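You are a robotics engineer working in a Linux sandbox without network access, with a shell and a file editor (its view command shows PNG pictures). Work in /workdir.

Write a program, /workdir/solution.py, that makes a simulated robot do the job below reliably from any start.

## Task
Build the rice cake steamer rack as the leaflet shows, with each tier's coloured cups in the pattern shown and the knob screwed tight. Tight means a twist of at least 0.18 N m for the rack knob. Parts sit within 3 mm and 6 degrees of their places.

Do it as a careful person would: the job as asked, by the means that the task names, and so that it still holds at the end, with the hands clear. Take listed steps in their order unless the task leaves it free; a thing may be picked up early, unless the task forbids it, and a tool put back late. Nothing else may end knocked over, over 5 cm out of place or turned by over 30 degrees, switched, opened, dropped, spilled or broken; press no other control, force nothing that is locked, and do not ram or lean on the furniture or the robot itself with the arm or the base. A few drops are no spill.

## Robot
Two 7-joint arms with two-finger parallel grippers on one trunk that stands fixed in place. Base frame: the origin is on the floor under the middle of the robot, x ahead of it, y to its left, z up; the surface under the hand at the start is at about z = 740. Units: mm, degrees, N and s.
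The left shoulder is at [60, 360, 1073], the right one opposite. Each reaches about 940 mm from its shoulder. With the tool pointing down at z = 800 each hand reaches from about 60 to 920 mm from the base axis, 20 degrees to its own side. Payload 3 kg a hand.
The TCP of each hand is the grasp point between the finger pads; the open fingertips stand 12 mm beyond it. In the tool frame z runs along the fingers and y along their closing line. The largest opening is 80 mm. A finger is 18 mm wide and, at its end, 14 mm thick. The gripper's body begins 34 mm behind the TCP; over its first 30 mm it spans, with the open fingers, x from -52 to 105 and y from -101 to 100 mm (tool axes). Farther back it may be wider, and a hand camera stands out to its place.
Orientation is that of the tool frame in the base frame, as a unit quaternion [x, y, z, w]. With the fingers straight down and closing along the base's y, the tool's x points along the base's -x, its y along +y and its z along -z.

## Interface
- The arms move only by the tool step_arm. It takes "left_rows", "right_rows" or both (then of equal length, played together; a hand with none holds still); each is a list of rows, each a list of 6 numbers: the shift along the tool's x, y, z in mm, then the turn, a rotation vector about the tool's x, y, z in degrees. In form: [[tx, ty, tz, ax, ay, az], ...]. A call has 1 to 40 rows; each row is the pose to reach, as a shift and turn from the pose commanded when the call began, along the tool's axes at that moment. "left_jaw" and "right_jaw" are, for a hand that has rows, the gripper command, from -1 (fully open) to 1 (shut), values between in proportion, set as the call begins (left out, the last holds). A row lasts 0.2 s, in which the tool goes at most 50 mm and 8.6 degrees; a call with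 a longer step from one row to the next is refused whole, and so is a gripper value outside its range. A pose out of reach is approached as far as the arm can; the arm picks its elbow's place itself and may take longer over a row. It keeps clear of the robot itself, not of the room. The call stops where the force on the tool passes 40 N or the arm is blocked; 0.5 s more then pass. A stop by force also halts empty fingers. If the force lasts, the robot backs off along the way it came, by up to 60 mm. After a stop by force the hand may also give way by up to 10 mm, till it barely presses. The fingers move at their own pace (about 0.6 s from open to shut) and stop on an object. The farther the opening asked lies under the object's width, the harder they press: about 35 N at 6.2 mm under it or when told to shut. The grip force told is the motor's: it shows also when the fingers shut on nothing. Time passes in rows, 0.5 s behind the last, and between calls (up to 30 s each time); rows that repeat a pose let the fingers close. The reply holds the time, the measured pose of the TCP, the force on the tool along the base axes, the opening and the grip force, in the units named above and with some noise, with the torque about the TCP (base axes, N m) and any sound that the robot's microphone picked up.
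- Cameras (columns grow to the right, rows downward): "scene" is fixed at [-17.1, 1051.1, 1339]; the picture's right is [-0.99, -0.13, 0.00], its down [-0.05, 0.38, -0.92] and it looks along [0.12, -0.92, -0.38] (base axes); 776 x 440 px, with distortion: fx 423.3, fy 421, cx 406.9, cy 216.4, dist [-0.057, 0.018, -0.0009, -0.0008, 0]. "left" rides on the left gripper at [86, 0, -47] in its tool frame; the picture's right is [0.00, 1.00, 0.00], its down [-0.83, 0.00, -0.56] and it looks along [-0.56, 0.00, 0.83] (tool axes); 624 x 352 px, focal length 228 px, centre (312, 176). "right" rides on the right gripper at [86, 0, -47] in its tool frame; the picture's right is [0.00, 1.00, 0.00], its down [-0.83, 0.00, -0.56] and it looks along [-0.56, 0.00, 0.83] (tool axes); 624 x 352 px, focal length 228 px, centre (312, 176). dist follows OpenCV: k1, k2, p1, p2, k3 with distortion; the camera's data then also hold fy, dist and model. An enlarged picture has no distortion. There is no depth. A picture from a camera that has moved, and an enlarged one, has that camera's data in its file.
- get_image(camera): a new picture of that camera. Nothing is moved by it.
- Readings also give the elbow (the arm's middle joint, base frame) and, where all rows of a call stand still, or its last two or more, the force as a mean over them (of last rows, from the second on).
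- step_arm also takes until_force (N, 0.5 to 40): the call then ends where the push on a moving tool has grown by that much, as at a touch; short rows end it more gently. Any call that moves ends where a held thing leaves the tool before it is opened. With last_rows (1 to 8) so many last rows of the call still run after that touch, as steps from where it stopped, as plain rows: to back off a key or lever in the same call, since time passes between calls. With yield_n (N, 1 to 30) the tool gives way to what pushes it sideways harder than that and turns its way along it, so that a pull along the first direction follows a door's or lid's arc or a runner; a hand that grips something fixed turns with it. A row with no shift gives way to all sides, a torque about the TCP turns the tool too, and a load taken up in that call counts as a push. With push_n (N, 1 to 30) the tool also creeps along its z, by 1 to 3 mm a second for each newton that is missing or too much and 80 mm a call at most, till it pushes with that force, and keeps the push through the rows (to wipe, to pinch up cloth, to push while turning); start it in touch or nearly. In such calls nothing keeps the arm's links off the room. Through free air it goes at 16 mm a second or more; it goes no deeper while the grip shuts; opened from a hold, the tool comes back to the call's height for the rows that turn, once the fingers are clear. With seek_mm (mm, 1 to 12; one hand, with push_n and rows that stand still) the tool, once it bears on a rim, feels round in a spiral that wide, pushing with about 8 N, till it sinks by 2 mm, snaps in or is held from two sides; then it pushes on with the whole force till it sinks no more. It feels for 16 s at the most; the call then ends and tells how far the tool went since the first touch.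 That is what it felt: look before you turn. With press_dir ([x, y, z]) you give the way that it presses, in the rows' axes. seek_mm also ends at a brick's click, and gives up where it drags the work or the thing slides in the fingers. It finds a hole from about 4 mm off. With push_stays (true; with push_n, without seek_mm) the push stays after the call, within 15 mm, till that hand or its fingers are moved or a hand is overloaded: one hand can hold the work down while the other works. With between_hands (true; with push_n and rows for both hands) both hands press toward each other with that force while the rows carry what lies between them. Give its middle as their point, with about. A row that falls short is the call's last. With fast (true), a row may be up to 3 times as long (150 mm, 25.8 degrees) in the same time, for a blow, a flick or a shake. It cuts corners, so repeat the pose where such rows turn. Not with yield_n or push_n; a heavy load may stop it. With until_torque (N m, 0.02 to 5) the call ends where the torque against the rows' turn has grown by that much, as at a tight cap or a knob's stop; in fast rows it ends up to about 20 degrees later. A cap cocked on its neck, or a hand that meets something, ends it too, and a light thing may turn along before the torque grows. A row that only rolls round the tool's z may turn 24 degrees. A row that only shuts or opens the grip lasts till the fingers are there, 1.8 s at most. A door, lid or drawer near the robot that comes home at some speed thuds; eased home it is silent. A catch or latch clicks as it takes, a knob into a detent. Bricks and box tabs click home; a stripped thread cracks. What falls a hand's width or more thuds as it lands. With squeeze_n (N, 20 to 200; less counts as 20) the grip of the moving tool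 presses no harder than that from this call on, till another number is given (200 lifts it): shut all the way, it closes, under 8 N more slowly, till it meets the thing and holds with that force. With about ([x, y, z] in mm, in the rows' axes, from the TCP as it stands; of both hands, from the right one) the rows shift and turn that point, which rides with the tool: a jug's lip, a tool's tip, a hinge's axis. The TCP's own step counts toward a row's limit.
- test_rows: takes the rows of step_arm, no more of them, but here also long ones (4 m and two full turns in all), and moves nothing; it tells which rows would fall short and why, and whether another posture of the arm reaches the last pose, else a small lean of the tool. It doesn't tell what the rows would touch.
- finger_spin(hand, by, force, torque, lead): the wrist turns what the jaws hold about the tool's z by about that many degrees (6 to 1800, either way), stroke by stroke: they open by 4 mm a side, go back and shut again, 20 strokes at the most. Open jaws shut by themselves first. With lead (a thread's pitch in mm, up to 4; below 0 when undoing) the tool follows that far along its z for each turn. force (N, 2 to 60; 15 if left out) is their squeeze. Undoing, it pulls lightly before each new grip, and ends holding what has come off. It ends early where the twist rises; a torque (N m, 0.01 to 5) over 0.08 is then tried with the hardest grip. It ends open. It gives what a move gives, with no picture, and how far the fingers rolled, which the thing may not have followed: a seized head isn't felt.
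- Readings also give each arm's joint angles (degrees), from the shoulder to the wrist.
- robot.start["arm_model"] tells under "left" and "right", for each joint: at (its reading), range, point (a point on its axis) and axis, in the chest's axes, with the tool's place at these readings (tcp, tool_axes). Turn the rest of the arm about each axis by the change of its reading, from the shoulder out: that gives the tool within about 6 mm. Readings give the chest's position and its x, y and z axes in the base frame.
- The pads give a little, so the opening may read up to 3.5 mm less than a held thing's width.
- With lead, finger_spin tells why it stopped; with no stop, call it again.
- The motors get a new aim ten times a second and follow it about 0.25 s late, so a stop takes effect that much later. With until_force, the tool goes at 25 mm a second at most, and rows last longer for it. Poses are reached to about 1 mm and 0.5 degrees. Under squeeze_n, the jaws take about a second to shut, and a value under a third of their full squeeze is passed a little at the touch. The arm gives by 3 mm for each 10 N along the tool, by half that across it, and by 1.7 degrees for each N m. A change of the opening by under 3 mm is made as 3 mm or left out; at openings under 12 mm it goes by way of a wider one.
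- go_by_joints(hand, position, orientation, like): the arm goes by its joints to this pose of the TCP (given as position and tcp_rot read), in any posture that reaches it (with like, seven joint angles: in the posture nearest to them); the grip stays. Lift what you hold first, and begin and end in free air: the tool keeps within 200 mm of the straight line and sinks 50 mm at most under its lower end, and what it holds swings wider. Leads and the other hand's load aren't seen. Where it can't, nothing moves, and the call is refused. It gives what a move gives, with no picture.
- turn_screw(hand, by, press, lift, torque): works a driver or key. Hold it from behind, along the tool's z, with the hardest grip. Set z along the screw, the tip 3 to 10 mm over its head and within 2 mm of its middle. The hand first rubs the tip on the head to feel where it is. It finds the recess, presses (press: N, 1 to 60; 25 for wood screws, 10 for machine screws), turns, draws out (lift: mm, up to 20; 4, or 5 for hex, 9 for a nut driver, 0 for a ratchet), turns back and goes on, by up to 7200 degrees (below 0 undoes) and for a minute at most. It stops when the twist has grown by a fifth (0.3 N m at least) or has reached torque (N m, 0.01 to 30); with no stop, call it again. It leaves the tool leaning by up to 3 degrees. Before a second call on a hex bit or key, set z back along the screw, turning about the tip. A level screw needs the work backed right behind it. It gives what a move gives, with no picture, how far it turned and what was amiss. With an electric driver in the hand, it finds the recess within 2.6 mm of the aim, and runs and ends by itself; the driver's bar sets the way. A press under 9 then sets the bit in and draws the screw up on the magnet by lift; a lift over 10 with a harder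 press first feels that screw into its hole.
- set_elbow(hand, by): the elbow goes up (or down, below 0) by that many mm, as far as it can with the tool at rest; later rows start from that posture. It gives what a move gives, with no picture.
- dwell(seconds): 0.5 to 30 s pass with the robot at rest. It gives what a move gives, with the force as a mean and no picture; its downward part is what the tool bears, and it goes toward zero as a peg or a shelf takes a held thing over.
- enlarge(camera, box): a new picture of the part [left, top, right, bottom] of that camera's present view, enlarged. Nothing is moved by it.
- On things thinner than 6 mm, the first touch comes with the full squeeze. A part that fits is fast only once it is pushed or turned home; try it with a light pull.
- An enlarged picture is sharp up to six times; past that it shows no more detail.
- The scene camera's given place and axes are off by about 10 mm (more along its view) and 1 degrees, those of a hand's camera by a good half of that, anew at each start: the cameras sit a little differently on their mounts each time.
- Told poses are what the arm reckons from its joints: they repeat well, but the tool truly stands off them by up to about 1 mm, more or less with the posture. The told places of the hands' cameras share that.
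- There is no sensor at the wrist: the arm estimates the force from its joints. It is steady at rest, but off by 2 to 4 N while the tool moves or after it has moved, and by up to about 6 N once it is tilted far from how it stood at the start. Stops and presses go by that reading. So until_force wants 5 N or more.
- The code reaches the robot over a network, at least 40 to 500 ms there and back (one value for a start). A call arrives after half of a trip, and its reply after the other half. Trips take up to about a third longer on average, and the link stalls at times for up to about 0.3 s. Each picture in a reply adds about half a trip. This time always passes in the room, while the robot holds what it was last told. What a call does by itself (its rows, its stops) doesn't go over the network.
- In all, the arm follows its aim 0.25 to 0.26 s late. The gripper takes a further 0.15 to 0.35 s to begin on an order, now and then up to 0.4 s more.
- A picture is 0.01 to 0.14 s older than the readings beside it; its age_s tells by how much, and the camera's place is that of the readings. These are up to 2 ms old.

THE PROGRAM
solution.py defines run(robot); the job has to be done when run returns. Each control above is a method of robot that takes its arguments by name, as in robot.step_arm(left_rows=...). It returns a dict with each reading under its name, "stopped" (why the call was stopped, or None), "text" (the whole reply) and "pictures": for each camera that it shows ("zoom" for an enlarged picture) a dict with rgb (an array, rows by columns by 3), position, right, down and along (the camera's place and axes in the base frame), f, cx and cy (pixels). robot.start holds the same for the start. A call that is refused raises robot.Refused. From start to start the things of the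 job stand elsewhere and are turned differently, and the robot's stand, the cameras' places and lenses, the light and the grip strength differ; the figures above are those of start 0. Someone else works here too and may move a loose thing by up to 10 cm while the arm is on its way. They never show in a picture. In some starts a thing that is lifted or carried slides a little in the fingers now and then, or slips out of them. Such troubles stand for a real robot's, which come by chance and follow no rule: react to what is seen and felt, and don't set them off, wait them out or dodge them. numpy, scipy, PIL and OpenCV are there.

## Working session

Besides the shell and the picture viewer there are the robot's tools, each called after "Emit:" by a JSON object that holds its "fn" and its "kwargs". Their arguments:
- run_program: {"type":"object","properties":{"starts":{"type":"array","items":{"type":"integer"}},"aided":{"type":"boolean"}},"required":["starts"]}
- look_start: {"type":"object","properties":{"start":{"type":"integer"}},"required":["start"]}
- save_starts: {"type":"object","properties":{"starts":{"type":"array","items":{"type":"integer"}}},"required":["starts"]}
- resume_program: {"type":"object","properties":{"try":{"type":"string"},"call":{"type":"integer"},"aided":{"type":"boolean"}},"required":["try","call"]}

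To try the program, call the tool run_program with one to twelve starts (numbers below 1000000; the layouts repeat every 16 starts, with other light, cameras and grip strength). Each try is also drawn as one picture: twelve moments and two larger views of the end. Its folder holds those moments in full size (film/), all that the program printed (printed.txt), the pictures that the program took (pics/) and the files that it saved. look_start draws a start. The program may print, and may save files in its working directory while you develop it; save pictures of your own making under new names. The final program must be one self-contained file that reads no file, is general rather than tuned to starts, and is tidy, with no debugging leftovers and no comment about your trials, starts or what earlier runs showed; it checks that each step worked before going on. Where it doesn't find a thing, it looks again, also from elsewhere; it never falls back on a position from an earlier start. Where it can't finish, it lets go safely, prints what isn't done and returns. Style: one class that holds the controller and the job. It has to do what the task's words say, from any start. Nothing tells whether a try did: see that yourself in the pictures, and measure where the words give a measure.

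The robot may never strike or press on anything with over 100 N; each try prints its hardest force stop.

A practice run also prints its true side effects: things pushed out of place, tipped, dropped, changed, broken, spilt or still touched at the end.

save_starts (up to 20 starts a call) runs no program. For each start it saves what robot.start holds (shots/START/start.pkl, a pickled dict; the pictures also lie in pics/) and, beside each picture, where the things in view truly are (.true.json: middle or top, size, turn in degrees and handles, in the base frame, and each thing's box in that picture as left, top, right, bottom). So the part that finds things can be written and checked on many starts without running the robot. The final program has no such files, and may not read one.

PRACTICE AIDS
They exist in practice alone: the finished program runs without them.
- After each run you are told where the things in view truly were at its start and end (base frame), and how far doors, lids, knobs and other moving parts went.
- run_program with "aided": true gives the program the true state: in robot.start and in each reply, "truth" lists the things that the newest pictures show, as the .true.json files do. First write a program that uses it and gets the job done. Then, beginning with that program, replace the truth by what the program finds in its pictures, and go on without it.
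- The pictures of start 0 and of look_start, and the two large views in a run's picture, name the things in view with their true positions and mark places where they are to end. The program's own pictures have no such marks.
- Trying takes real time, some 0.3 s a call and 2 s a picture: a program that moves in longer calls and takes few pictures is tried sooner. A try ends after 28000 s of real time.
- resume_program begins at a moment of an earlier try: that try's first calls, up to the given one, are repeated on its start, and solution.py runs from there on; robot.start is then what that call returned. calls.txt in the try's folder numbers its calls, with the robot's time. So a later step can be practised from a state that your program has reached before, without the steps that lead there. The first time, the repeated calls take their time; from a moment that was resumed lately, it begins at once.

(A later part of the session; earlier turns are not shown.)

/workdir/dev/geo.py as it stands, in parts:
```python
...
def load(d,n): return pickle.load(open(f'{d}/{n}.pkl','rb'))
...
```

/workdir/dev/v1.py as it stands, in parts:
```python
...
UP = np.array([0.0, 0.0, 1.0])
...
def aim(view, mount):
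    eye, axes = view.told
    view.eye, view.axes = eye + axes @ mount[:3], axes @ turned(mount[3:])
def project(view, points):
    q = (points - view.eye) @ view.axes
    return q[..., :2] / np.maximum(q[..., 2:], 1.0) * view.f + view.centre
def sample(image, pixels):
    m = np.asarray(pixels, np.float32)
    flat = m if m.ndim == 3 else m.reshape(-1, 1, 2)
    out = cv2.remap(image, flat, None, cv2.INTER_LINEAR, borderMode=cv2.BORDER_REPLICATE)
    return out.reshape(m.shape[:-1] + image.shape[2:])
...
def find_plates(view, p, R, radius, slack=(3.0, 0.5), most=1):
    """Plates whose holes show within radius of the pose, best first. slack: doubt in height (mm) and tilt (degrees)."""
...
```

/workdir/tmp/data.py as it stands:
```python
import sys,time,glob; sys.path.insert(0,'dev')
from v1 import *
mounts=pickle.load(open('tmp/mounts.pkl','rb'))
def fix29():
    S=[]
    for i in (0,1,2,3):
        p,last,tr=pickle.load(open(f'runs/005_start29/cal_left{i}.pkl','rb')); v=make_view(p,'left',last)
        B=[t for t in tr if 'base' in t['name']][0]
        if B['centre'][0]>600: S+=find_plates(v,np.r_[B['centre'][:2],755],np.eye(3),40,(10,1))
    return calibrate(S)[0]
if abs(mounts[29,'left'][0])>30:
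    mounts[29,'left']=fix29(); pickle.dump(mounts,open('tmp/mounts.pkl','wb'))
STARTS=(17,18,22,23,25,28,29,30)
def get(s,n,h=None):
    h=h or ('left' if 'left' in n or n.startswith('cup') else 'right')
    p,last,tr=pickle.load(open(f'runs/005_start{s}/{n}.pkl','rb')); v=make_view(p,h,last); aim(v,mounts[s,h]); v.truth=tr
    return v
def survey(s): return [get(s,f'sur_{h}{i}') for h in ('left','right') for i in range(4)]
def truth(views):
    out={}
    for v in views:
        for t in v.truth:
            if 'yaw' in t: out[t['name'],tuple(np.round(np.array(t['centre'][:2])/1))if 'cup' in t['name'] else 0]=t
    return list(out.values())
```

```bash
cd /workdir; cat > tmp/t14.py <<'EOF'
from data import *
np.set_printoptions(precision=1,suppress=True,linewidth=220)
import glob,os
for d in ('runs/005_start29','runs/004_start0'):
    seq=[]
    for f in sorted(glob.glob(d+'/*.pkl'),key=lambda f:pickle.load(open(f,'rb'))[1]['time_s']):
        p,last,tr=pickle.load(open(f,'rb')); b=[t for t in (tr or []) if 'rack base' in t['name']]
        if b and (not seq or seq[-1][0]!=b[0]['centre']): seq.append((b[0]['centre'],b[0]['yaw'],os.path.basename(f),last['time_s'],last['left_position'],last['right_position'],prev if seq else None))
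        prev=(os.path.basename(f),last['left_position'],last['right_position'])
    print(seq)
a = np.radians(np.arange(0, 360, 30)); ring = np.c_[np.cos(a), np.sin(a), 0 * a]
for s in STARTS:
    out={'base':[],'tier':[]}
    for v in survey(s):
        aim(v,np.zeros(6)); T=truth([v])
        for pl in find_plates(v,np.r_[v.eye[:2],753],np.eye(3),380,(8,4),3):
            if pl.count<15: continue
            t=min([t for t in T if 'rack base' in t['name'] or 'tier' in t['name']],key=lambda t:np.linalg.norm(pl.p[:2]-t['centre'][:2]))
            def level(r,h): return sample(v.grey, project(v, pl.p + (ring * r + h * UP) @ pl.R.T))
            out[t['name'][-4:]].append(np.percentile(level(8,35),20)-np.percentile(level(1.5,35),70))
    print(s,{k:np.array(x) for k,x in out.items()})
EOF
python tmp/t14.py
```

```text
[([529.0, 12.0, 800.0], -97.0, 'sur_left0.pkl', 4.3, [445.7, 410.1, 1058.0], [399.1, -560.5, 1059.8], None), ([614.0, -13.0, 800.0], -97.0, 'cal_left2.pkl', 19.3, [443.3, 74.8, 910.3], [399.0, -560.4, 1060.0], ('cal_left1.pkl', [504.6, -4.0, 931.1], [399.0, -560.4, 1060.0]))]
[]
17 {'base': array([ 0.3, -0.1, -0.5,  0.2,  0.2, -0.3], dtype=float32), 'tier': array([1.7, 1.7, 2. , 1.2], dtype=float32)}
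18 {'base': array([-0.8, -0.4,  0.1,  0.2, -0.6], dtype=float32), 'tier': array([1.4, 1.8, 2.1, 1.1], dtype=float32)}
22 {'base': array([-0.2, -0.3,  0.1, -0.4, -0.2, -0.5], dtype=float32), 'tier': array([1. , 0.5, 2. , 2.4, 2.1, 1.6], dtype=float32)}
23 {'base': array([-0.3, -0. ,  0.2, -0.1, -0.2, -0.5], dtype=float32), 'tier': array([1. , 2.5, 1. ], dtype=float32)}
25 {'base': array([-0.1, -0. ,  0.1, -0. ,  0.1, -0.1], dtype=float32), 'tier': array([0.6, 2.1, 0.4, 0.3], dtype=float32)}
28 {'base': array([-0.1, -0.3,  0.3, -0.5,  0.3, -0.1], dtype=float32), 'tier': array([0.5, 0.3, 1.3, 2.4, 1.8, 1.1], dtype=float32)}
29 {'base': array([ 0.1, -0.3, -0.1, -0.1,  0.3], dtype=float32), 'tier': array([1.2, 1.7, 1.4, 0.8], dtype=float32)}
30 {'base': array([ 0.1,  0.1, -0.6,  0.2,  0.2, -0.1], dtype=float32), 'tier': array([0.8, 0.5], dtype=float32)}
```

```bash
cd /workdir && cat dev/base.py && wc dev/*.py && ls runs
```

```text
import numpy as np, cv2, pickle, time
from scipy.spatial.transform import Rotation as Rot

DOWN = np.diag([-1.0, 1.0, -1.0])
def rz(a): return Rot.from_euler('z', a, degrees=True).as_matrix()
def ry(a): return Rot.from_euler('y', a, degrees=True).as_matrix()
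def rx(a): return Rot.from_euler('x', a, degrees=True).as_matrix()
SH = {'left': np.array([60., 360, 1073]), 'right': np.array([60., -360, 1073])}
def split(h, p, R):
    z = R[:, 2]
    ax = np.cross([0, 0, -1], z); s = np.linalg.norm(ax)
    lean = ax / max(s, 1e-9) * np.degrees(np.arctan2(s, -z[2]))
    M = Rot.from_rotvec(lean, degrees=True).as_matrix().T @ R @ DOWN
    yaw = np.degrees(np.arctan2(M[1, 0], M[0, 0]))
    w = p - 207 * z - SH[h]
    mid = np.degrees(np.arctan2(w[1], w[0])) + (-45 if h == 'left' else 45)
    return np.r_[p, lean, mid + (yaw - mid + 180) % 360 - 180]
def join(v):
    return v[:3], Rot.from_rotvec(v[3:6], degrees=True).as_matrix() @ rz(v[6]) @ DOWN

class C:
    def __init__(s, robot):
        s.r = robot; s.last = robot.start; s.note(robot.start); s.quiet = False
    def note(s, rep):
        if 'left_position' in rep: s.last = rep
        if rep.get('truth'): s.tr = rep['truth']
        return rep
    def pose(s, h):
        return np.array(s.last[h + '_position'], float), Rot.from_quat(s.last[h + '_tcp_rot']).as_matrix()
    def rows(s, h, poses, step, turn):
        p0, R0 = s.pose(h); a = split(h, p0, R0); out = []
        for p, R in poses:
            b = split(h, np.array(p, float), R); d = b - a
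            n = int(max(1, np.ceil(np.linalg.norm(d[:3]) / step), np.ceil(np.hypot(np.linalg.norm(d[3:6]), d[6]) / turn)))
            for i in range(n):
                q, Q = join(a + d * (i + 1) / n)
                out.append([float(v) for v in np.r_[R0.T @ (q - p0), Rot.from_matrix(R0.T @ Q).as_rotvec(degrees=True)]])
            a = b
        return out
    def test(s, h, poses):
        return s.r.test_rows(**{h + '_rows': s.rows(h, poses, 300, 45)})['text']
    def move(s, h, p, R=None, step=45, turn=7.5, hold=0, jaw=None, **kw):
        R = s.pose(h)[1] if R is None else R
        while True:
            rows = s.rows(h, [(p, R)], step, turn)
            more = len(rows) + hold > 40
            a = {h + '_rows': rows[:30] if more else rows + [rows[-1]] * hold}
            if jaw is not None: a[h + '_jaw'] = jaw
            rep = s.note(s.r.step_arm(**a, **kw))
            if not more or rep['stopped'] or 'out of reach' in rep['text']: break
        extra = [l for l in rep['text'].split('\n') if not l.startswith(('left_', 'right_', 'time', 'chest', 'left joints', 'right joints', 'head pan'))]
        if not s.quiet or extra: print('move', h, np.round(p, 1), '->', rep[h + '_position'], rep[h + '_ft_force'], rep[h + '_finger_gap'], np.round(rep[h + '_joint angles']).astype(int), rep['stopped'], extra or '')
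        return rep
    def pic(s, cam, box=None, name=None):
        rep = s.r.get_image(camera=cam) if box is None else s.r.enlarge(camera=cam, box=box)
        s.note(rep)
        p = rep['pictures'][cam if box is None else 'zoom']
        if name:
            pickle.dump((p, {k: v for k, v in s.last.items() if k != 'pictures'}, rep.get('truth')), open(name + '.pkl', 'wb'))
        return p
    def lookpose(s, target, dist, yaw, elev):
        R = rz(yaw) @ ry(elev - 55.86) @ DOWN
        cam = np.array(target, float) - dist * (R @ np.array([-0.5612, 0, 0.8277]))
        return cam - R @ np.array([86, 0, -47.0]), R
    def look(s, h, target, dist, yaw, elev):
        return s.move(h, *s.lookpose(target, dist, yaw, elev), hold=2)
    def zoom(s, cam, k, name=None, at=(312, 176)):
        w, hh = 312 / k, 176 / k
        at = np.clip(at, [w, hh], [624 - w, 352 - hh])
        return s.pic(cam, [float(at[0] - w), float(at[1] - hh), float(at[0] + w), float(at[1] + hh)], name)
    def reach(s, h, p, R):
        w = np.array(p) - 207 * R[:, 2] - SH[h]
        e = -w * [1, 1, 0]; e = e - R[:, 2] * (e @ R[:, 2]); e /= np.linalg.norm(e)
        return np.linalg.norm(w + 88 * e)
    def az(s, h, p): return np.degrees(np.arctan2(p[1] - SH[h][1], p[0] - SH[h][0]))
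    def find(s, name): return [t for t in s.tr if name in t['name']]
    def px(s, h, X):
        p, R = s.pose(h); q = R.T @ (np.array(X) - p) - [86, 0, -47]
        z = q @ [-0.5612, 0, 0.8277]
        return 312 + 228.4 * q[1] / z, 176 + 228.4 * (q @ [-0.8277, 0, -0.5612]) / z
   80   635  4406 dev/base.py
   25   171  1412 dev/e1.py
   35   282  2124 dev/e2.py
   42   353  2403 dev/e3.py
   40   338  2360 dev/e4.py
   56   507  3898 dev/e5.py
   26   186  1423 dev/e6.py
   38   281  2250 dev/e7.py
   49   402  2706 dev/e8.py
   29    82  1380 dev/geo.py
  441  3622 25460 dev/v1.py
  861  6859 49822 total
002_start0
003_start0
004_start0
005_start17
005_start18
005_start22
005_start23
005_start25
005_start28
005_start29
005_start30
006_start5
007_start5
008_start5
009_start5
010_start5
011_start5
```

```bash
cd /workdir && cat dev/v1.py
```

```text
import numpy as np, cv2, pickle
from types import SimpleNamespace as Record
from scipy import ndimage
from scipy.optimize import least_squares
from scipy.spatial import cKDTree
from scipy.spatial.transform import Rotation

TABLE = 740.0
UP = np.array([0.0, 0.0, 1.0])
BASE_TOP = 755.0
HOLES = np.array([[r * np.cos(np.radians(30 + 60 * k + off)), r * np.sin(np.radians(30 + 60 * k + off)), 0.0]
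                  for k in range(6) for r, off in ((26, 0), (38, 0), (74.1, 0), (85.5, 4.7), (85.5, -4.7))])

def unit(v): return v / np.maximum(np.linalg.norm(v, axis=-1, keepdims=True), 1e-9)
def turned(vector): return Rotation.from_rotvec(vector, degrees=True).as_matrix()
def rz(a): return turned([0, 0, a])
def ry(a): return turned([0, a, 0])
def heading(v): return np.degrees(np.arctan2(v[1], v[0]))
def wrap(a, period=360): return (a + period / 2) % period - period / 2

def make_view(p, hand, last=None):
    u, _, v = np.linalg.svd(np.array([p['right'], p['down'], p['along']], float).T)
    rgb = np.asarray(p['rgb'], np.float32)
    view = Record(hand=hand, told=(np.array(p['position'], float), u @ v), f=p['f'], centre=np.array([p['cx'], p['cy']]) - 0.5,
                  rgb=rgb, grey=np.log(rgb.mean(2) + 8))
    aim(view, np.zeros(6))
    if last is not None:
        view.tool = (np.array(last[hand + '_position'], float), Rotation.from_quat(last[hand + '_tcp_rot']).as_matrix()); view.gap = last[hand + '_finger_gap']
    return view
def aim(view, mount):
    eye, axes = view.told
    view.eye, view.axes = eye + axes @ mount[:3], axes @ turned(mount[3:])
def project(view, points):
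    q = (points - view.eye) @ view.axes
    return q[..., :2] / np.maximum(q[..., 2:], 1.0) * view.f + view.centre
def sample(image, pixels):
    m = np.asarray(pixels, np.float32)
    flat = m if m.ndim == 3 else m.reshape(-1, 1, 2)
    out = cv2.remap(image, flat, None, cv2.INTER_LINEAR, borderMode=cv2.BORDER_REPLICATE)
    return out.reshape(m.shape[:-1] + image.shape[2:])
def in_frame(view, pixels, border=2):
    h, w = view.grey.shape
    return (pixels[..., 0] > border) & (pixels[..., 0] < w - 1 - border) & (pixels[..., 1] > border) & (pixels[..., 1] < h - 1 - border)

def dark_dots(view, p, R, half, size=1.4):
    """Dark dots in the plane of the pose (p, R), in that plane's coordinates."""
    step = size / 1.75
    ticks = np.arange(-half, half, step, dtype=np.float32)
    plane = p + ticks[None, :, None] * R[:, 0] + ticks[:, None, None] * R[:, 1]
    pixels = project(view, plane)
    s = 1.75
    flat = cv2.GaussianBlur(sample(view.grey, pixels), (0, 0), s)
    xx, yy, xy = (cv2.Sobel(flat, -1, a, b, ksize=k, scale=w) * s * s for a, b, k, w in ((2, 0, 1, 1), (0, 2, 1, 1), (1, 1, 3, 0.25)))
    weakest = (xx + yy) / 2 - np.hypot((xx - yy) / 2, xy)
    peak = (weakest == cv2.dilate(weakest, np.ones((5, 5)))) & (weakest > THR) & (weakest > 0.2 * (xx + yy)) & in_frame(view, pixels, 4)
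    peak[[0, -1]] = peak[:, [0, -1]] = False
    j, i = np.nonzero(peak)
    d = xx + yy
    def sub(a, b, c): return np.clip(0.5 * (a - c) / np.minimum(a + c - 2 * b, -1e-6), -1, 1)
    return np.c_[ticks[i] + step * sub(d[j, i - 1], d[j, i], d[j, i + 1]), ticks[j] + step * sub(d[j - 1, i], d[j, i], d[j + 1, i]), weakest[j, i]]
THR = 0.045

def hole_errors(view, p, R, holes, pixels):
    points = p + holes @ R.T
    return (project(view, points) - pixels) * ((points - view.eye) @ view.axes[:, 2:]) / view.f

def find_plates(view, p, R, radius, slack=(3.0, 0.5), most=1):
    """Plates whose holes show within radius of the pose, best first. slack: doubt in height (mm) and tilt (degrees)."""
    dots = dark_dots(view, p, R, radius + 92)[:, :2]
    if len(dots) < 5:
        return []
    seen = project(view, p + dots @ R[:, :2].T)
    tree = cKDTree(seen)
    edges = np.arange(-radius - 2, radius + 3, 2.0)
    yaws = np.arange(-30, 30, 2.0)
    votes = np.array([np.histogram2d(*(dots[:, None] - (HOLES @ rz(yaw).T)[:, :2]).reshape(-1, 2).T, (edges, edges))[0] for yaw in yaws])
    votes = votes[:, 1:] + votes[:, :-1]
    votes = votes[:, :, 1:] + votes[:, :, :-1]
    plates = []
    for _ in range(most + 2):
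        k, i, j = np.unravel_index(votes.argmax(), votes.shape)
        if votes[k, i, j] < 5:
            break
        votes[:, max(i - 4, 0):i + 5, max(j - 4, 0):j + 5] = 0
        p0, R0 = p + R[:, :2] @ edges[[i + 1, j + 1]], R @ rz(yaws[k])
        weights = 1 / np.array([50, 50, slack[0], slack[1], slack[1], 20])
        x = np.zeros(6)
        def pose(x): return p0 + R0 @ x[:3], R0 @ turned(x[3:])
        for tolerance in (3.0, 2.0, 1.2, 0.9):
            q, Q = pose(x)
            nearest = seen[tree.query(project(view, q + HOLES @ Q.T))[1]]
            ok = np.linalg.norm(hole_errors(view, q, Q, HOLES, nearest), axis=1) < tolerance
            if ok.sum() < 5:
                break
            x = least_squares(lambda x: np.r_[hole_errors(view, *pose(x), HOLES[ok], nearest[ok]).ravel() / 0.25, x * weights], x, method='lm').x
        else:
            q, Q = pose(x)
            plates.append(Record(p=q, R=Q, view=view, holes=HOLES[ok], pixels=nearest[ok], count=ok.sum(), rms=np.sqrt((hole_errors(view, q, Q, HOLES[ok], nearest[ok]) ** 2).mean())))
    return sorted(plates, key=lambda plate: -plate.count)[:most]

def calibrate(sightings):
    """Camera mount error from sightings of the level base; also the largest disagreement between them (mm)."""
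    p0 = np.r_[np.mean([s.p[:2] for s in sightings], axis=0), BASE_TOP]
    yaw0 = heading(sightings[0].R[:, 0])
    def errors(x):
        out = [x[:6] / [10, 10, 10, 0.5, 0.5, 0.5], x[8:9] / 0.4, x[10:] / 0.4]
        for k, s in enumerate(sightings):
            aim(s.view, x[:6])
            R = rz(yaw0 + x[9] + 60 * np.round((heading(s.R[:, 0]) - yaw0) / 60))
            out.append(hole_errors(s.view, p0 + x[6:9] + x[10 + 3 * k:13 + 3 * k], R, s.holes, s.pixels).ravel() / 0.3)
        return np.concatenate(out)
    x = least_squares(errors, np.zeros(10 + 3 * len(sightings)), method='lm').x
    return x[:6], np.abs(x[10:]).max(), p0 + x[6:9], yaw0 + x[9], np.sqrt((errors(x)[7 + 3 * len(sightings):] ** 2).mean()) * 0.3

def bore_contrast(plate):
    view = plate.view
    a = np.radians(np.arange(0, 360, 30))
    ring = np.c_[np.cos(a), np.sin(a), 0 * a]
    def level(r): return np.median(sample(view.grey, project(view, plate.p + (ring * r + 35 * UP) @ plate.R.T)))
    return level(8) - level(2)

# Round parts as stacks of cones ((height, radius), (height, radius)), measured from the foot.
SHAPES = {'cup': (((0, 16.8), (26.4, 23.1)), ((26.4, 25.0), (28, 25.0))),
          'knob': (((0, 11.0), (16, 11.0)), ((16, 17.2), (29, 17.2))),
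          'spacer': (((0, 11.0), (52, 11.0)),)}
LENGTH = {'cup': 28.0, 'knob': 30.0, 'spacer': 52.0}
SHADE = {'cup': 0.1, 'knob': 1.0, 'spacer': 0.5}
HUES = {'pink': (15, 0.56), 'purple': (61, 0.68), 'green': (229, 0.75), 'yellow': (285, 0.9)}

def hue_strength(rgb, colour):
    red, blue = rgb[..., 0] - rgb[..., 1], rgb[..., 2] - rgb[..., 1]
    c, s = np.cos(np.radians(HUES[colour][0])), np.sin(np.radians(HUES[colour][0]))
    return (red * c + blue * s - 1.7 * np.abs(blue * c - red * s)) / HUES[colour][1]

def likeness(view, name):
    """Map from 0 to 1 of how much each pixel looks like the named colour or part."""
    cache = view.__dict__.setdefault('maps', {})
    if name not in cache:
        rgb = cv2.GaussianBlur(view.rgb, (0, 0), 0.8)
        level = rgb.mean(2) + 8
        colourful = (rgb.max(2) - rgb.min(2)) / level
        if name in HUES:
            value = hue_strength(rgb, name) / level * 2.2 - 0.3
        elif name == 'knob':
            value = (np.percentile(view.grey, 70) - np.log(level) - 0.4) / 0.6 - 3 * np.maximum(colourful - 0.25, 0)
        else:
            change = np.log((rgb + 8) / (cv2.medianBlur(view.rgb.astype(np.uint8), 41) + np.float32(8)))
            value = np.abs(change.mean(2)) * 1.5 + 4 * np.linalg.norm(change - change.mean(2, keepdims=True), axis=2) - 0.2
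            value = value * np.clip(4 - 5 * colourful, 0, 1)
        cache[name] = np.clip(value, 0, 1).astype(np.float32)
    return cache[name]

def outline(kind, p, axis, eye):
    """Points on the visible edges of a round part (middle p), their tangents, and points on their inner side."""
    foot = p - axis * LENGTH[kind] / 2
    h = (eye - foot) @ axis
    side = eye - foot - h * axis + 1e-6
    d = np.linalg.norm(side)
    frame = np.array([side / d, np.cross(axis, side / d), axis])
    angles = np.radians(np.arange(-175, 180, 10.0 if kind != 'spacer' else 17.5))
    rows = []
    for (z0, r0), (z1, r1) in SHAPES[kind]:
        limit = np.arccos(np.clip((r0 + (r1 - r0) / (z1 - z0) * (h - z0)) / d, -1, 1))
        for z, r, cap in ((z0, r0, h < z0), (z1, r1, h > z1)):
            facing = np.abs(angles) < limit
            for radius, keep, middle in [(r, facing != cap, (z0 + z1) / 2)] + ([(r, facing & cap, z), (4.7, np.full(len(angles), cap), z)] if kind == 'spacer' else []):
                rows += [(radius * c, radius * s, z, -s, c, 0, middle) for c, s in zip(np.cos(angles[keep]), np.sin(angles[keep]))]
        if 0.2 < limit < np.pi - 0.2:
            for c, s in ((np.cos(limit), np.sin(limit)), (np.cos(limit), -np.sin(limit))):
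                for z in np.arange(z0 + 2, z1 - 1, 3.0):
                    r = r0 + (r1 - r0) * (z - z0) / (z1 - z0)
                    rows.append((r * c, r * s, z, (r1 - r0) * c, (r1 - r0) * s, z1 - z0, z))
    rows = np.array(rows)
    shown = np.ones(len(rows), bool)
    for z, r in (circle for cone in SHAPES[kind] for circle in cone):
        t = (z - rows[:, 2]) / (h - rows[:, 2] + 1e-6)
        through = rows[:, :2] + t[:, None] * ([d, 0] - rows[:, :2])
        shown &= ~((t > 1e-3) & (t < 1) & (np.linalg.norm(through, axis=1) < r - 0.05))
        if kind != 'spacer':
            shown &= ~((t < 1e-3) & (np.linalg.norm(through, axis=1) < r - 0.3))
    rows = rows[shown]
    return foot + rows[:, :3] @ frame, unit(rows[:, 3:6]) @ frame, foot + rows[:, 6:] * axis

def edge_search(view, part, reach):
    """For each outline point: where it is, how its image moves along its normal, and the offset (mm) and strength of the best edge near it."""
    points, tangents, inner = outline(part.kind, part.p, part.axis, view.eye)
    pixels = project(view, points)
    along = unit(project(view, points + 0.1 * tangents) - pixels)
    normal = np.c_[along[:, 1], -along[:, 0]]
    normal *= np.sign(((pixels - project(view, inner)) * normal).sum(1, keepdims=True))
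    keep = in_frame(view, pixels, 3) & ~behind_fingers(view, pixels, points)
    points, pixels, normal, along = points[keep], pixels[keep], normal[keep], along[keep]
    if len(points) < 12:
        return None
    scale = view.f / ((part.p - view.eye) @ view.axes[:, 2])
    n = int(max(2, reach * scale))
    ticks = np.arange(-n - 4, n + 5)
    line = pixels[:, None] + ticks[None, :, None] * normal[:, None]
    def profile(image): return sum(sample(image, line + k * along[:, None]) for k in (-1.2, 0, 1.2)) / 3
    rgb = profile(view.rgb)
    level = rgb.mean((1, 2))[:, None] + 15
    if part.kind == 'spacer':
        change = rgb[:, 4:-2] - rgb[:, 2:-4]
        response = np.linalg.norm(change - 0.5 * change.mean(2, keepdims=True), axis=2) / level
        strength = np.minimum(response / 0.1, 1)
        merit = strength + 0.3 * response
    else:
        trait = hue_strength(rgb, part.colour) if part.colour else -rgb.mean(2)
        response = np.maximum(trait[:, 2:-4] - trait[:, 4:-2], 0) / level
        like = profile(likeness(view, part.colour or part.kind))
        gate = np.maximum(like[:, :-6] + like[:, 1:-5] - like[:, 5:-1] - like[:, 6:], 0) / 2
        strength = np.minimum(2 * gate, 1)
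        merit = gate * response
    peak = (response[:, 1:-1] >= response[:, :-2]) & (response[:, 1:-1] >= response[:, 2:])
    best = (merit[:, 1:-1] * peak * np.exp(-0.5 * (ticks[4:-4] / n) ** 2)).argmax(1)
    k = np.arange(len(points))
    a, b, c = (response[k, best + j] for j in range(3))
    offset = ticks[4:-4][best] + np.clip(0.5 * (a - c) / np.minimum(a + c - 2 * b, -1e-6), -0.5, 0.5)
    rays = (pixels - view.centre) / view.f
    depth = (points - view.eye) @ view.axes[:, 2]
    gradient = np.c_[normal, -(normal * rays).sum(1)] @ view.axes.T * (view.f / depth / scale)[:, None]
    return points, gradient, offset / scale, strength[k, best + 1] * peak[k, best], np.full(len(k), max(0.35, 0.6 / scale))

def behind_fingers(view, pixels, points):
    """Which of these points the fingers of the camera's own hand may hide."""
    p, R = view.tool
    eye, local = (view.eye - p) @ R, (points - p) @ R
    t = (10 - eye[0]) / (local[..., 0] - eye[0] - 1e-6)
    hit = eye + t[..., None] * (local - eye)
    y, z = np.abs(hit[..., 1]) - view.gap / 2, hit[..., 2]
    return (t > 0) & (t < 0.97) & (y > np.clip(-0.9 * z - 18, -1, 25) - 0.16 * view.gap / 2) & (y < np.maximum(19, 14 - z * 1.2)) & (z < 22)

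def fit_part(views, guess, reaches=(7, 5, 3, 2, 1.5), slack=(15.0, 6.0, 15.0)):
    """Fits a round part's outline to the pictures; slack is the doubt in place, height (mm) and tilt (degrees)."""
    part = Record(**vars(guess))
    part.quality = 0.0
    prior = 1 / np.array([slack[0], slack[0], slack[1]] + [np.radians(slack[2])] * 3)
    for reach in reaches:
        found = [e for e in (edge_search(view, part, reach) for view in views) if e]
        if not found:
            return part
        points, gradient, offset, strength, noise = (np.concatenate(column) for column in zip(*found))
        J = np.c_[gradient, np.cross(points - part.p, gradient)]
        so_far = np.r_[part.p - guess.p, np.cross(guess.axis, part.axis)]
        x = np.zeros(6)
        for spread in (0.6, 0.4, 0.25, 0.2):
            w = strength / (1 + ((offset - J @ x) / np.maximum(noise, spread * reach)) ** 2) ** 2 / (2 * noise) ** 2
            x = np.linalg.solve(J.T @ (J * w[:, None]) + np.diag(prior ** 2), J.T @ (w * offset) - prior ** 2 * so_far)
        part.p, part.axis = part.p + x[:3], turned(np.degrees(x[3:])) @ part.axis
        part.quality = float(np.mean(strength * (np.abs(offset - J @ x) < 2 * noise)))
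    return part

def draw(view, part, im, col=(0,0,255)):
    pts = project(view, outline(part.kind, part.p, part.axis, view.eye)[0])
    for u in pts: cv2.circle(im, (int(u[0]*16), int(u[1]*16)), 12, col, -1, cv2.LINE_AA, 4)
def tilt(axis): return np.degrees(np.arccos(np.clip(axis[2], -1, 1)))

def poses_to_try(kind, p):
    """Ways in which a part may rest near p: upright first."""
    def way(lean, azimuth, z): return np.r_[p[:2], z], rz(azimuth) @ ry(lean) @ UP
    half = LENGTH[kind] / 2
    ways = [way(0, 0, p[2] - 14 + half)]
    if kind == 'spacer':
        return ways + [way(90, a, p[2] - 5) for a in range(0, 180, 20)]
    return ways + [way(22, a, p[2]) for a in range(0, 360, 90)] + [way(75, a, p[2] + 3) for a in range(0, 360, 45)] + [way(180, 0, p[2])]

def find_parts(views, kind, colour, region, most, skip=(), z=758.0):
    """Parts of one kind in the region (x0, x1, y0, y1), best first, leaving out those at the (place, radius) pairs in skip."""
    xs, ys = np.arange(region[0], region[1], 4.0), np.arange(region[2], region[3], 4.0)
    grid = np.stack(np.broadcast_arrays(xs[:, None], ys[None], z), -1)
    total, count = np.zeros(grid.shape[:2]), np.zeros(grid.shape[:2])
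    for view in views:
        pixels = project(view, grid)
        seen = in_frame(view, pixels) & ~behind_fingers(view, pixels, grid)
        total += seen * sample(likeness(view, colour or kind), pixels)
        count += seen
    mean = total / (count + 0.3)
    score = ndimage.gaussian_filter(mean, 2.5 if colour else 2) - (0.3 if colour else 1) * ndimage.gaussian_filter(mean, 8)
    for place, radius in skip:
        score[np.linalg.norm(grid[..., :2] - place[:2], axis=2) < radius] = 0
    peaks = np.argwhere((score == ndimage.maximum_filter(score, 7)) & (score > 0.1))
    parts = []
    for i, j in sorted(peaks, key=lambda ij: -score[tuple(ij)])[:most + 6]:
        fits = [fit_part(views, Record(kind=kind, colour=colour, p=p, axis=axis), (10, 7, 5, 4, 3, 2, 2)) for p, axis in poses_to_try(kind, grid[i, j])]
        best = max(fits, key=lambda f: f.quality - 0.02 * (tilt(f.axis) > 8) - 0.04 * (tilt(f.axis) > 40))
        best.score = score[i, j]
        parts.append(best)
    parts.sort(key=lambda f: -f.quality)
    return [f for k, f in enumerate(parts) if all(np.linalg.norm(f.p - g.p) > 25 for g in parts[:k])]

def find_leaflet(views):
    """The leaning face of the leaflet, from printed features triangulated between the pictures."""
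    sift, found, points = cv2.SIFT_create(contrastThreshold=0.02), [], []
    for view in views:
        keys, marks = sift.detectAndCompute(view.rgb.mean(2).astype(np.uint8), None)
        if len(keys) > 2:
            found.append((view.eye, rays_of(view, np.array([key.pt for key in keys])), marks))
    for k, (eye_a, rays_a, marks_a) in enumerate(found):
        for eye_b, rays_b, marks_b in found[:k]:
            if 100 < np.linalg.norm(eye_a - eye_b) < 380:
                for best, second in cv2.BFMatcher().knnMatch(marks_a, marks_b, k=2):
                    if best.distance < 0.8 * second.distance:
                        a, b = rays_a[best.queryIdx], rays_b[best.trainIdx]
                        s, t = np.linalg.lstsq(np.c_[a, -b], eye_b - eye_a, rcond=None)[0]
                        if np.linalg.norm(eye_a + s * a - eye_b - t * b) < 3 and min(s, t) > 150 and (eye_a + s * a)[2] > TABLE + 20:
                            points.append(eye_a + s * a)
    if len(points) < 30:
        return None
    points = np.array(points)
    terms = np.c_[np.ones(len(points)), points[:, 1], points[:, 2] - TABLE]
    trios = np.random.default_rng(0).integers(len(points), size=(300, 3))
    planes = [np.linalg.lstsq(terms[trio], points[trio, 0], rcond=None)[0] for trio in trios]
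    on = max((np.abs(terms @ plane - points[:, 0]) < 4 for plane in planes if abs(plane[1]) < 1 and 0 < plane[2] < 1), key=np.sum, default=np.zeros(1))
    if on.sum() < 25:
        return None
    plane = np.linalg.lstsq(terms[on], points[on, 0], rcond=None)[0]
    R = rz(-np.degrees(np.arctan(plane[1])))
    along = (points[on] - [plane[0], 0, 0]) @ R[:, 1]
    along = along[np.abs(along - np.median(along)) < 350]
    low, high = np.percentile(along, [1, 99])
    return Record(p=np.array([plane[0], 0, TABLE]) + R[:, 1] * (low + high) / 2, R=R, slope=plane[2] * R[0, 0], half=max(420 - (high - low) / 2, 215), n=on.sum())

def rays_of(view, pixels):
    return unit(np.c_[(pixels - view.centre) / view.f, np.ones(len(pixels))] @ view.axes.T)

def bore_contrast2(views, p, axis, ends):
    """How much darker than its rim the bore is, at whichever end of a tube faces each camera."""
    a = np.radians(np.arange(0, 360, 30))
    first = unit(np.cross(axis, [0.3, 0.9, 0.1]))
    ring = np.cos(a)[:, None] * first + np.sin(a)[:, None] * np.cross(axis, first)
    values = []
    for view in views:
        for end in ends:
            centre = p + end * axis
            pixel = project(view, centre)
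            if np.sign(end) * unit(view.eye - centre) @ axis > 0.4 and in_frame(view, pixel, 6) and not behind_fingers(view, pixel, centre):
                rim, bore = (sample(view.grey, project(view, centre + r * ring)) for r in (8, 2))
                values.append(np.percentile(rim, 25) - np.median(bore))
    return float(np.mean(values)) if values else None

def find_spacers(views, clear):
    guesses = []
    for view in views:
        for z, lying in ((TABLE + 52, 0), (TABLE + 60, 0), (TABLE + 11, 1), (TABLE + 19, 1)):
            origin = np.r_[view.eye[:2], z]
            dots = dark_dots(view, origin, np.eye(3), 1.3 * (view.eye[2] - z), 2.8)
            ends = origin + np.c_[dots[:, :2], np.zeros(len(dots))]
            ends = ends[clear(ends) & (dots[:, 2] > 0.07) & ~behind_fingers(view, None, ends)]
            for end in ends:
                for axis in [rz(heading(view.eye - end) + a)[:, 0] for a in range(-60, 61, 15)] if lying else [UP]:
                    guess = Record(kind='spacer', colour=None, p=end - 26 * axis, axis=axis)
                    guess.score = bore_contrast2(views, guess.p, axis, (26, -26)) or 0
                    if guess.score > 0.15: guesses.append(guess)
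    print(len(guesses), end=' ')
    fits = []
    for guess in guesses:
        f = fit_part(views, guess, (4, 3, 2, 1.5), (6, 1.5, 8))
        f.score = bore_contrast2(views, f.p, f.axis, (26, -26)) or 0
        fits.append(f)
    fits.sort(key=lambda f: -f.quality - 0.3 * min(f.score, 1))
    return [f for k, f in enumerate(fits) if all(np.linalg.norm(f.p - g.p) > 30 for g in fits[:k])]

def plan_map(views, name, grid):
    total, count = np.zeros(grid.shape[:2]), np.zeros(grid.shape[:2])
    for view in views:
        pixels = project(view, grid)
        seen = in_frame(view, pixels) & ~behind_fingers(view, pixels, grid)
        total += seen * sample(likeness(view, name), pixels)
        count += seen
    return total / (count + 0.3)

def find_lying(views, clear):
    xs, ys = np.arange(200, 920, 2.5), np.arange(-600, 650, 2.5)
    grid = np.stack(np.broadcast_arrays(xs[:, None], ys[None], 752.0), -1)
    mean = plan_map(views, 'spacer', grid)
    u, v = np.mgrid[-15:16, -15:16] * 2.5
    scores = []
    for a in np.radians(np.arange(0, 180, 15)):
        along, across = u * np.cos(a) + v * np.sin(a), v * np.cos(a) - u * np.sin(a)
        bar = (np.abs(along) < 26) & (np.abs(across) < 11)
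        around = (np.abs(along) < 36) & (np.abs(across) < 21) & ~bar
        scores.append(cv2.filter2D(mean, -1, bar / bar.sum() - around / around.sum()))
    score = np.max(scores, 0) * clear(grid.reshape(-1, 3)).reshape(mean.shape)
    peaks = np.argwhere((score == ndimage.maximum_filter(score, 9)) & (score > 0.1))
    fits = []
    for i, j in sorted(peaks, key=lambda ij: -score[tuple(ij)])[:10]:
        axis = rz(15 * np.argmax([s[i, j] for s in scores]))[:, 0]
        f = max((fit_part(views, Record(kind='spacer', colour=None, p=np.r_[grid[i, j, :2], z] + axis * d, axis=axis), (4, 3, 2, 1.5), (6, 1.5, 8)) for z in (751, 759) for d in (-5, 0, 5)), key=lambda f: f.quality)
        f.score = score[i, j]; fits.append(f)
    return sorted(fits, key=lambda f: -f.quality - f.score)

def plan_picture(views, xs, ys, z):
    """The pictures laid onto the level plane at height z and averaged: the grid, its colours and where it was seen."""
    grid = np.stack(np.broadcast_arrays(xs[:, None], ys[None], z), -1)
    total, count = np.zeros(grid.shape, np.float32), np.zeros(grid.shape[:2], np.float32)
    for view in views:
        pixels = project(view, grid)
        seen = (in_frame(view, pixels) & ~behind_fingers(view, pixels, grid)) / ((grid - view.eye) ** 2).sum(2) * 1e5
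        total += seen[..., None] * (np.log(sample(view.rgb, pixels) + 8) - np.percentile(view.grey, 70))
        count += seen
    return grid, np.exp(total / np.maximum(count, 1e-6)[..., None]), count > 0

def patch_mean(image, mask):
    return cv2.filter2D(image, -1, mask / mask.sum())

def spacer_guesses(views, region, clear):
    step = 2.0
    xs, ys = np.arange(region[0], region[1], step), np.arange(region[2], region[3], step)
    u, v = np.mgrid[-18:19, -18:19] * step
    out = []
    def peaks(score, grid, seen):
        score = score * seen * clear(grid.reshape(-1, 3)).reshape(score.shape)
        return sorted(map(tuple, np.argwhere((score == ndimage.maximum_filter(score, 9)) & (score > 0.12))), key=lambda ij: -score[ij])[:4]
    for z in (TABLE + 52, TABLE + 60):
        grid, rgb, seen = plan_picture(views, xs, ys, z)
        grey = np.log(rgb.mean(2))
        rim = np.min([patch_mean(grey, np.hypot(u - 8 * np.cos(a), v - 8 * np.sin(a)) < 2.1) for a in np.arange(8) * np.pi / 4], axis=0)
        score = rim - patch_mean(grey, np.hypot(u, v) < 3)
        out += [Record(kind='spacer', colour=None, p=grid[ij] - 26 * UP, axis=UP, score=score[ij]) for ij in peaks(score, grid, seen)]
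    for z in (TABLE + 11, TABLE + 19):
        grid, rgb, seen = plan_picture(views, xs, ys, z + 3)
        log = np.log(rgb)
        trait = log - 0.85 * log.mean(2, keepdims=True)
        scores = []
        for a in np.radians(np.arange(0, 180, 15)):
            along, across = u * np.cos(a) + v * np.sin(a), v * np.cos(a) - u * np.sin(a)
            bar = patch_mean(trait, (np.abs(along) < 24) & (np.abs(across) < 9))
            left, right = (bar - patch_mean(trait, (np.abs(along) < 24) & (np.abs(across - d) < 3)) for d in (-16, 16))
            ends = bar - patch_mean(trait, (np.abs(np.abs(along) - 32) < 3) & (np.abs(across) < 9))
            way = unit(left + right)
            scores.append(3 * np.min([(side * way).sum(2) for side in (left, right, ends)], axis=0) - 0.5 * np.ptp(bar, axis=2))
        score = np.max(scores, 0)
        out += [Record(kind='spacer', colour=None, p=grid[ij] - 3 * UP, axis=rz(15 * np.argmax([s[ij] for s in scores]))[:, 0], score=score[ij]) for ij in peaks(score, grid, seen)]
    return out

def find_sp2(views, clear):
    fits = []
    for g in spacer_guesses(views, (200, 940, -600, 680), clear):
        f = fit_part(views, g, (5, 4, 3, 2, 1.5), (6, 1.5, 8)); f.score = float(g.score); fits.append(f)
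    fits.sort(key=lambda f: -f.quality - min(f.score, .5))
    return [f for k, f in enumerate(fits) if all(np.linalg.norm(f.p - g.p) > 30 for g in fits[:k])]
```

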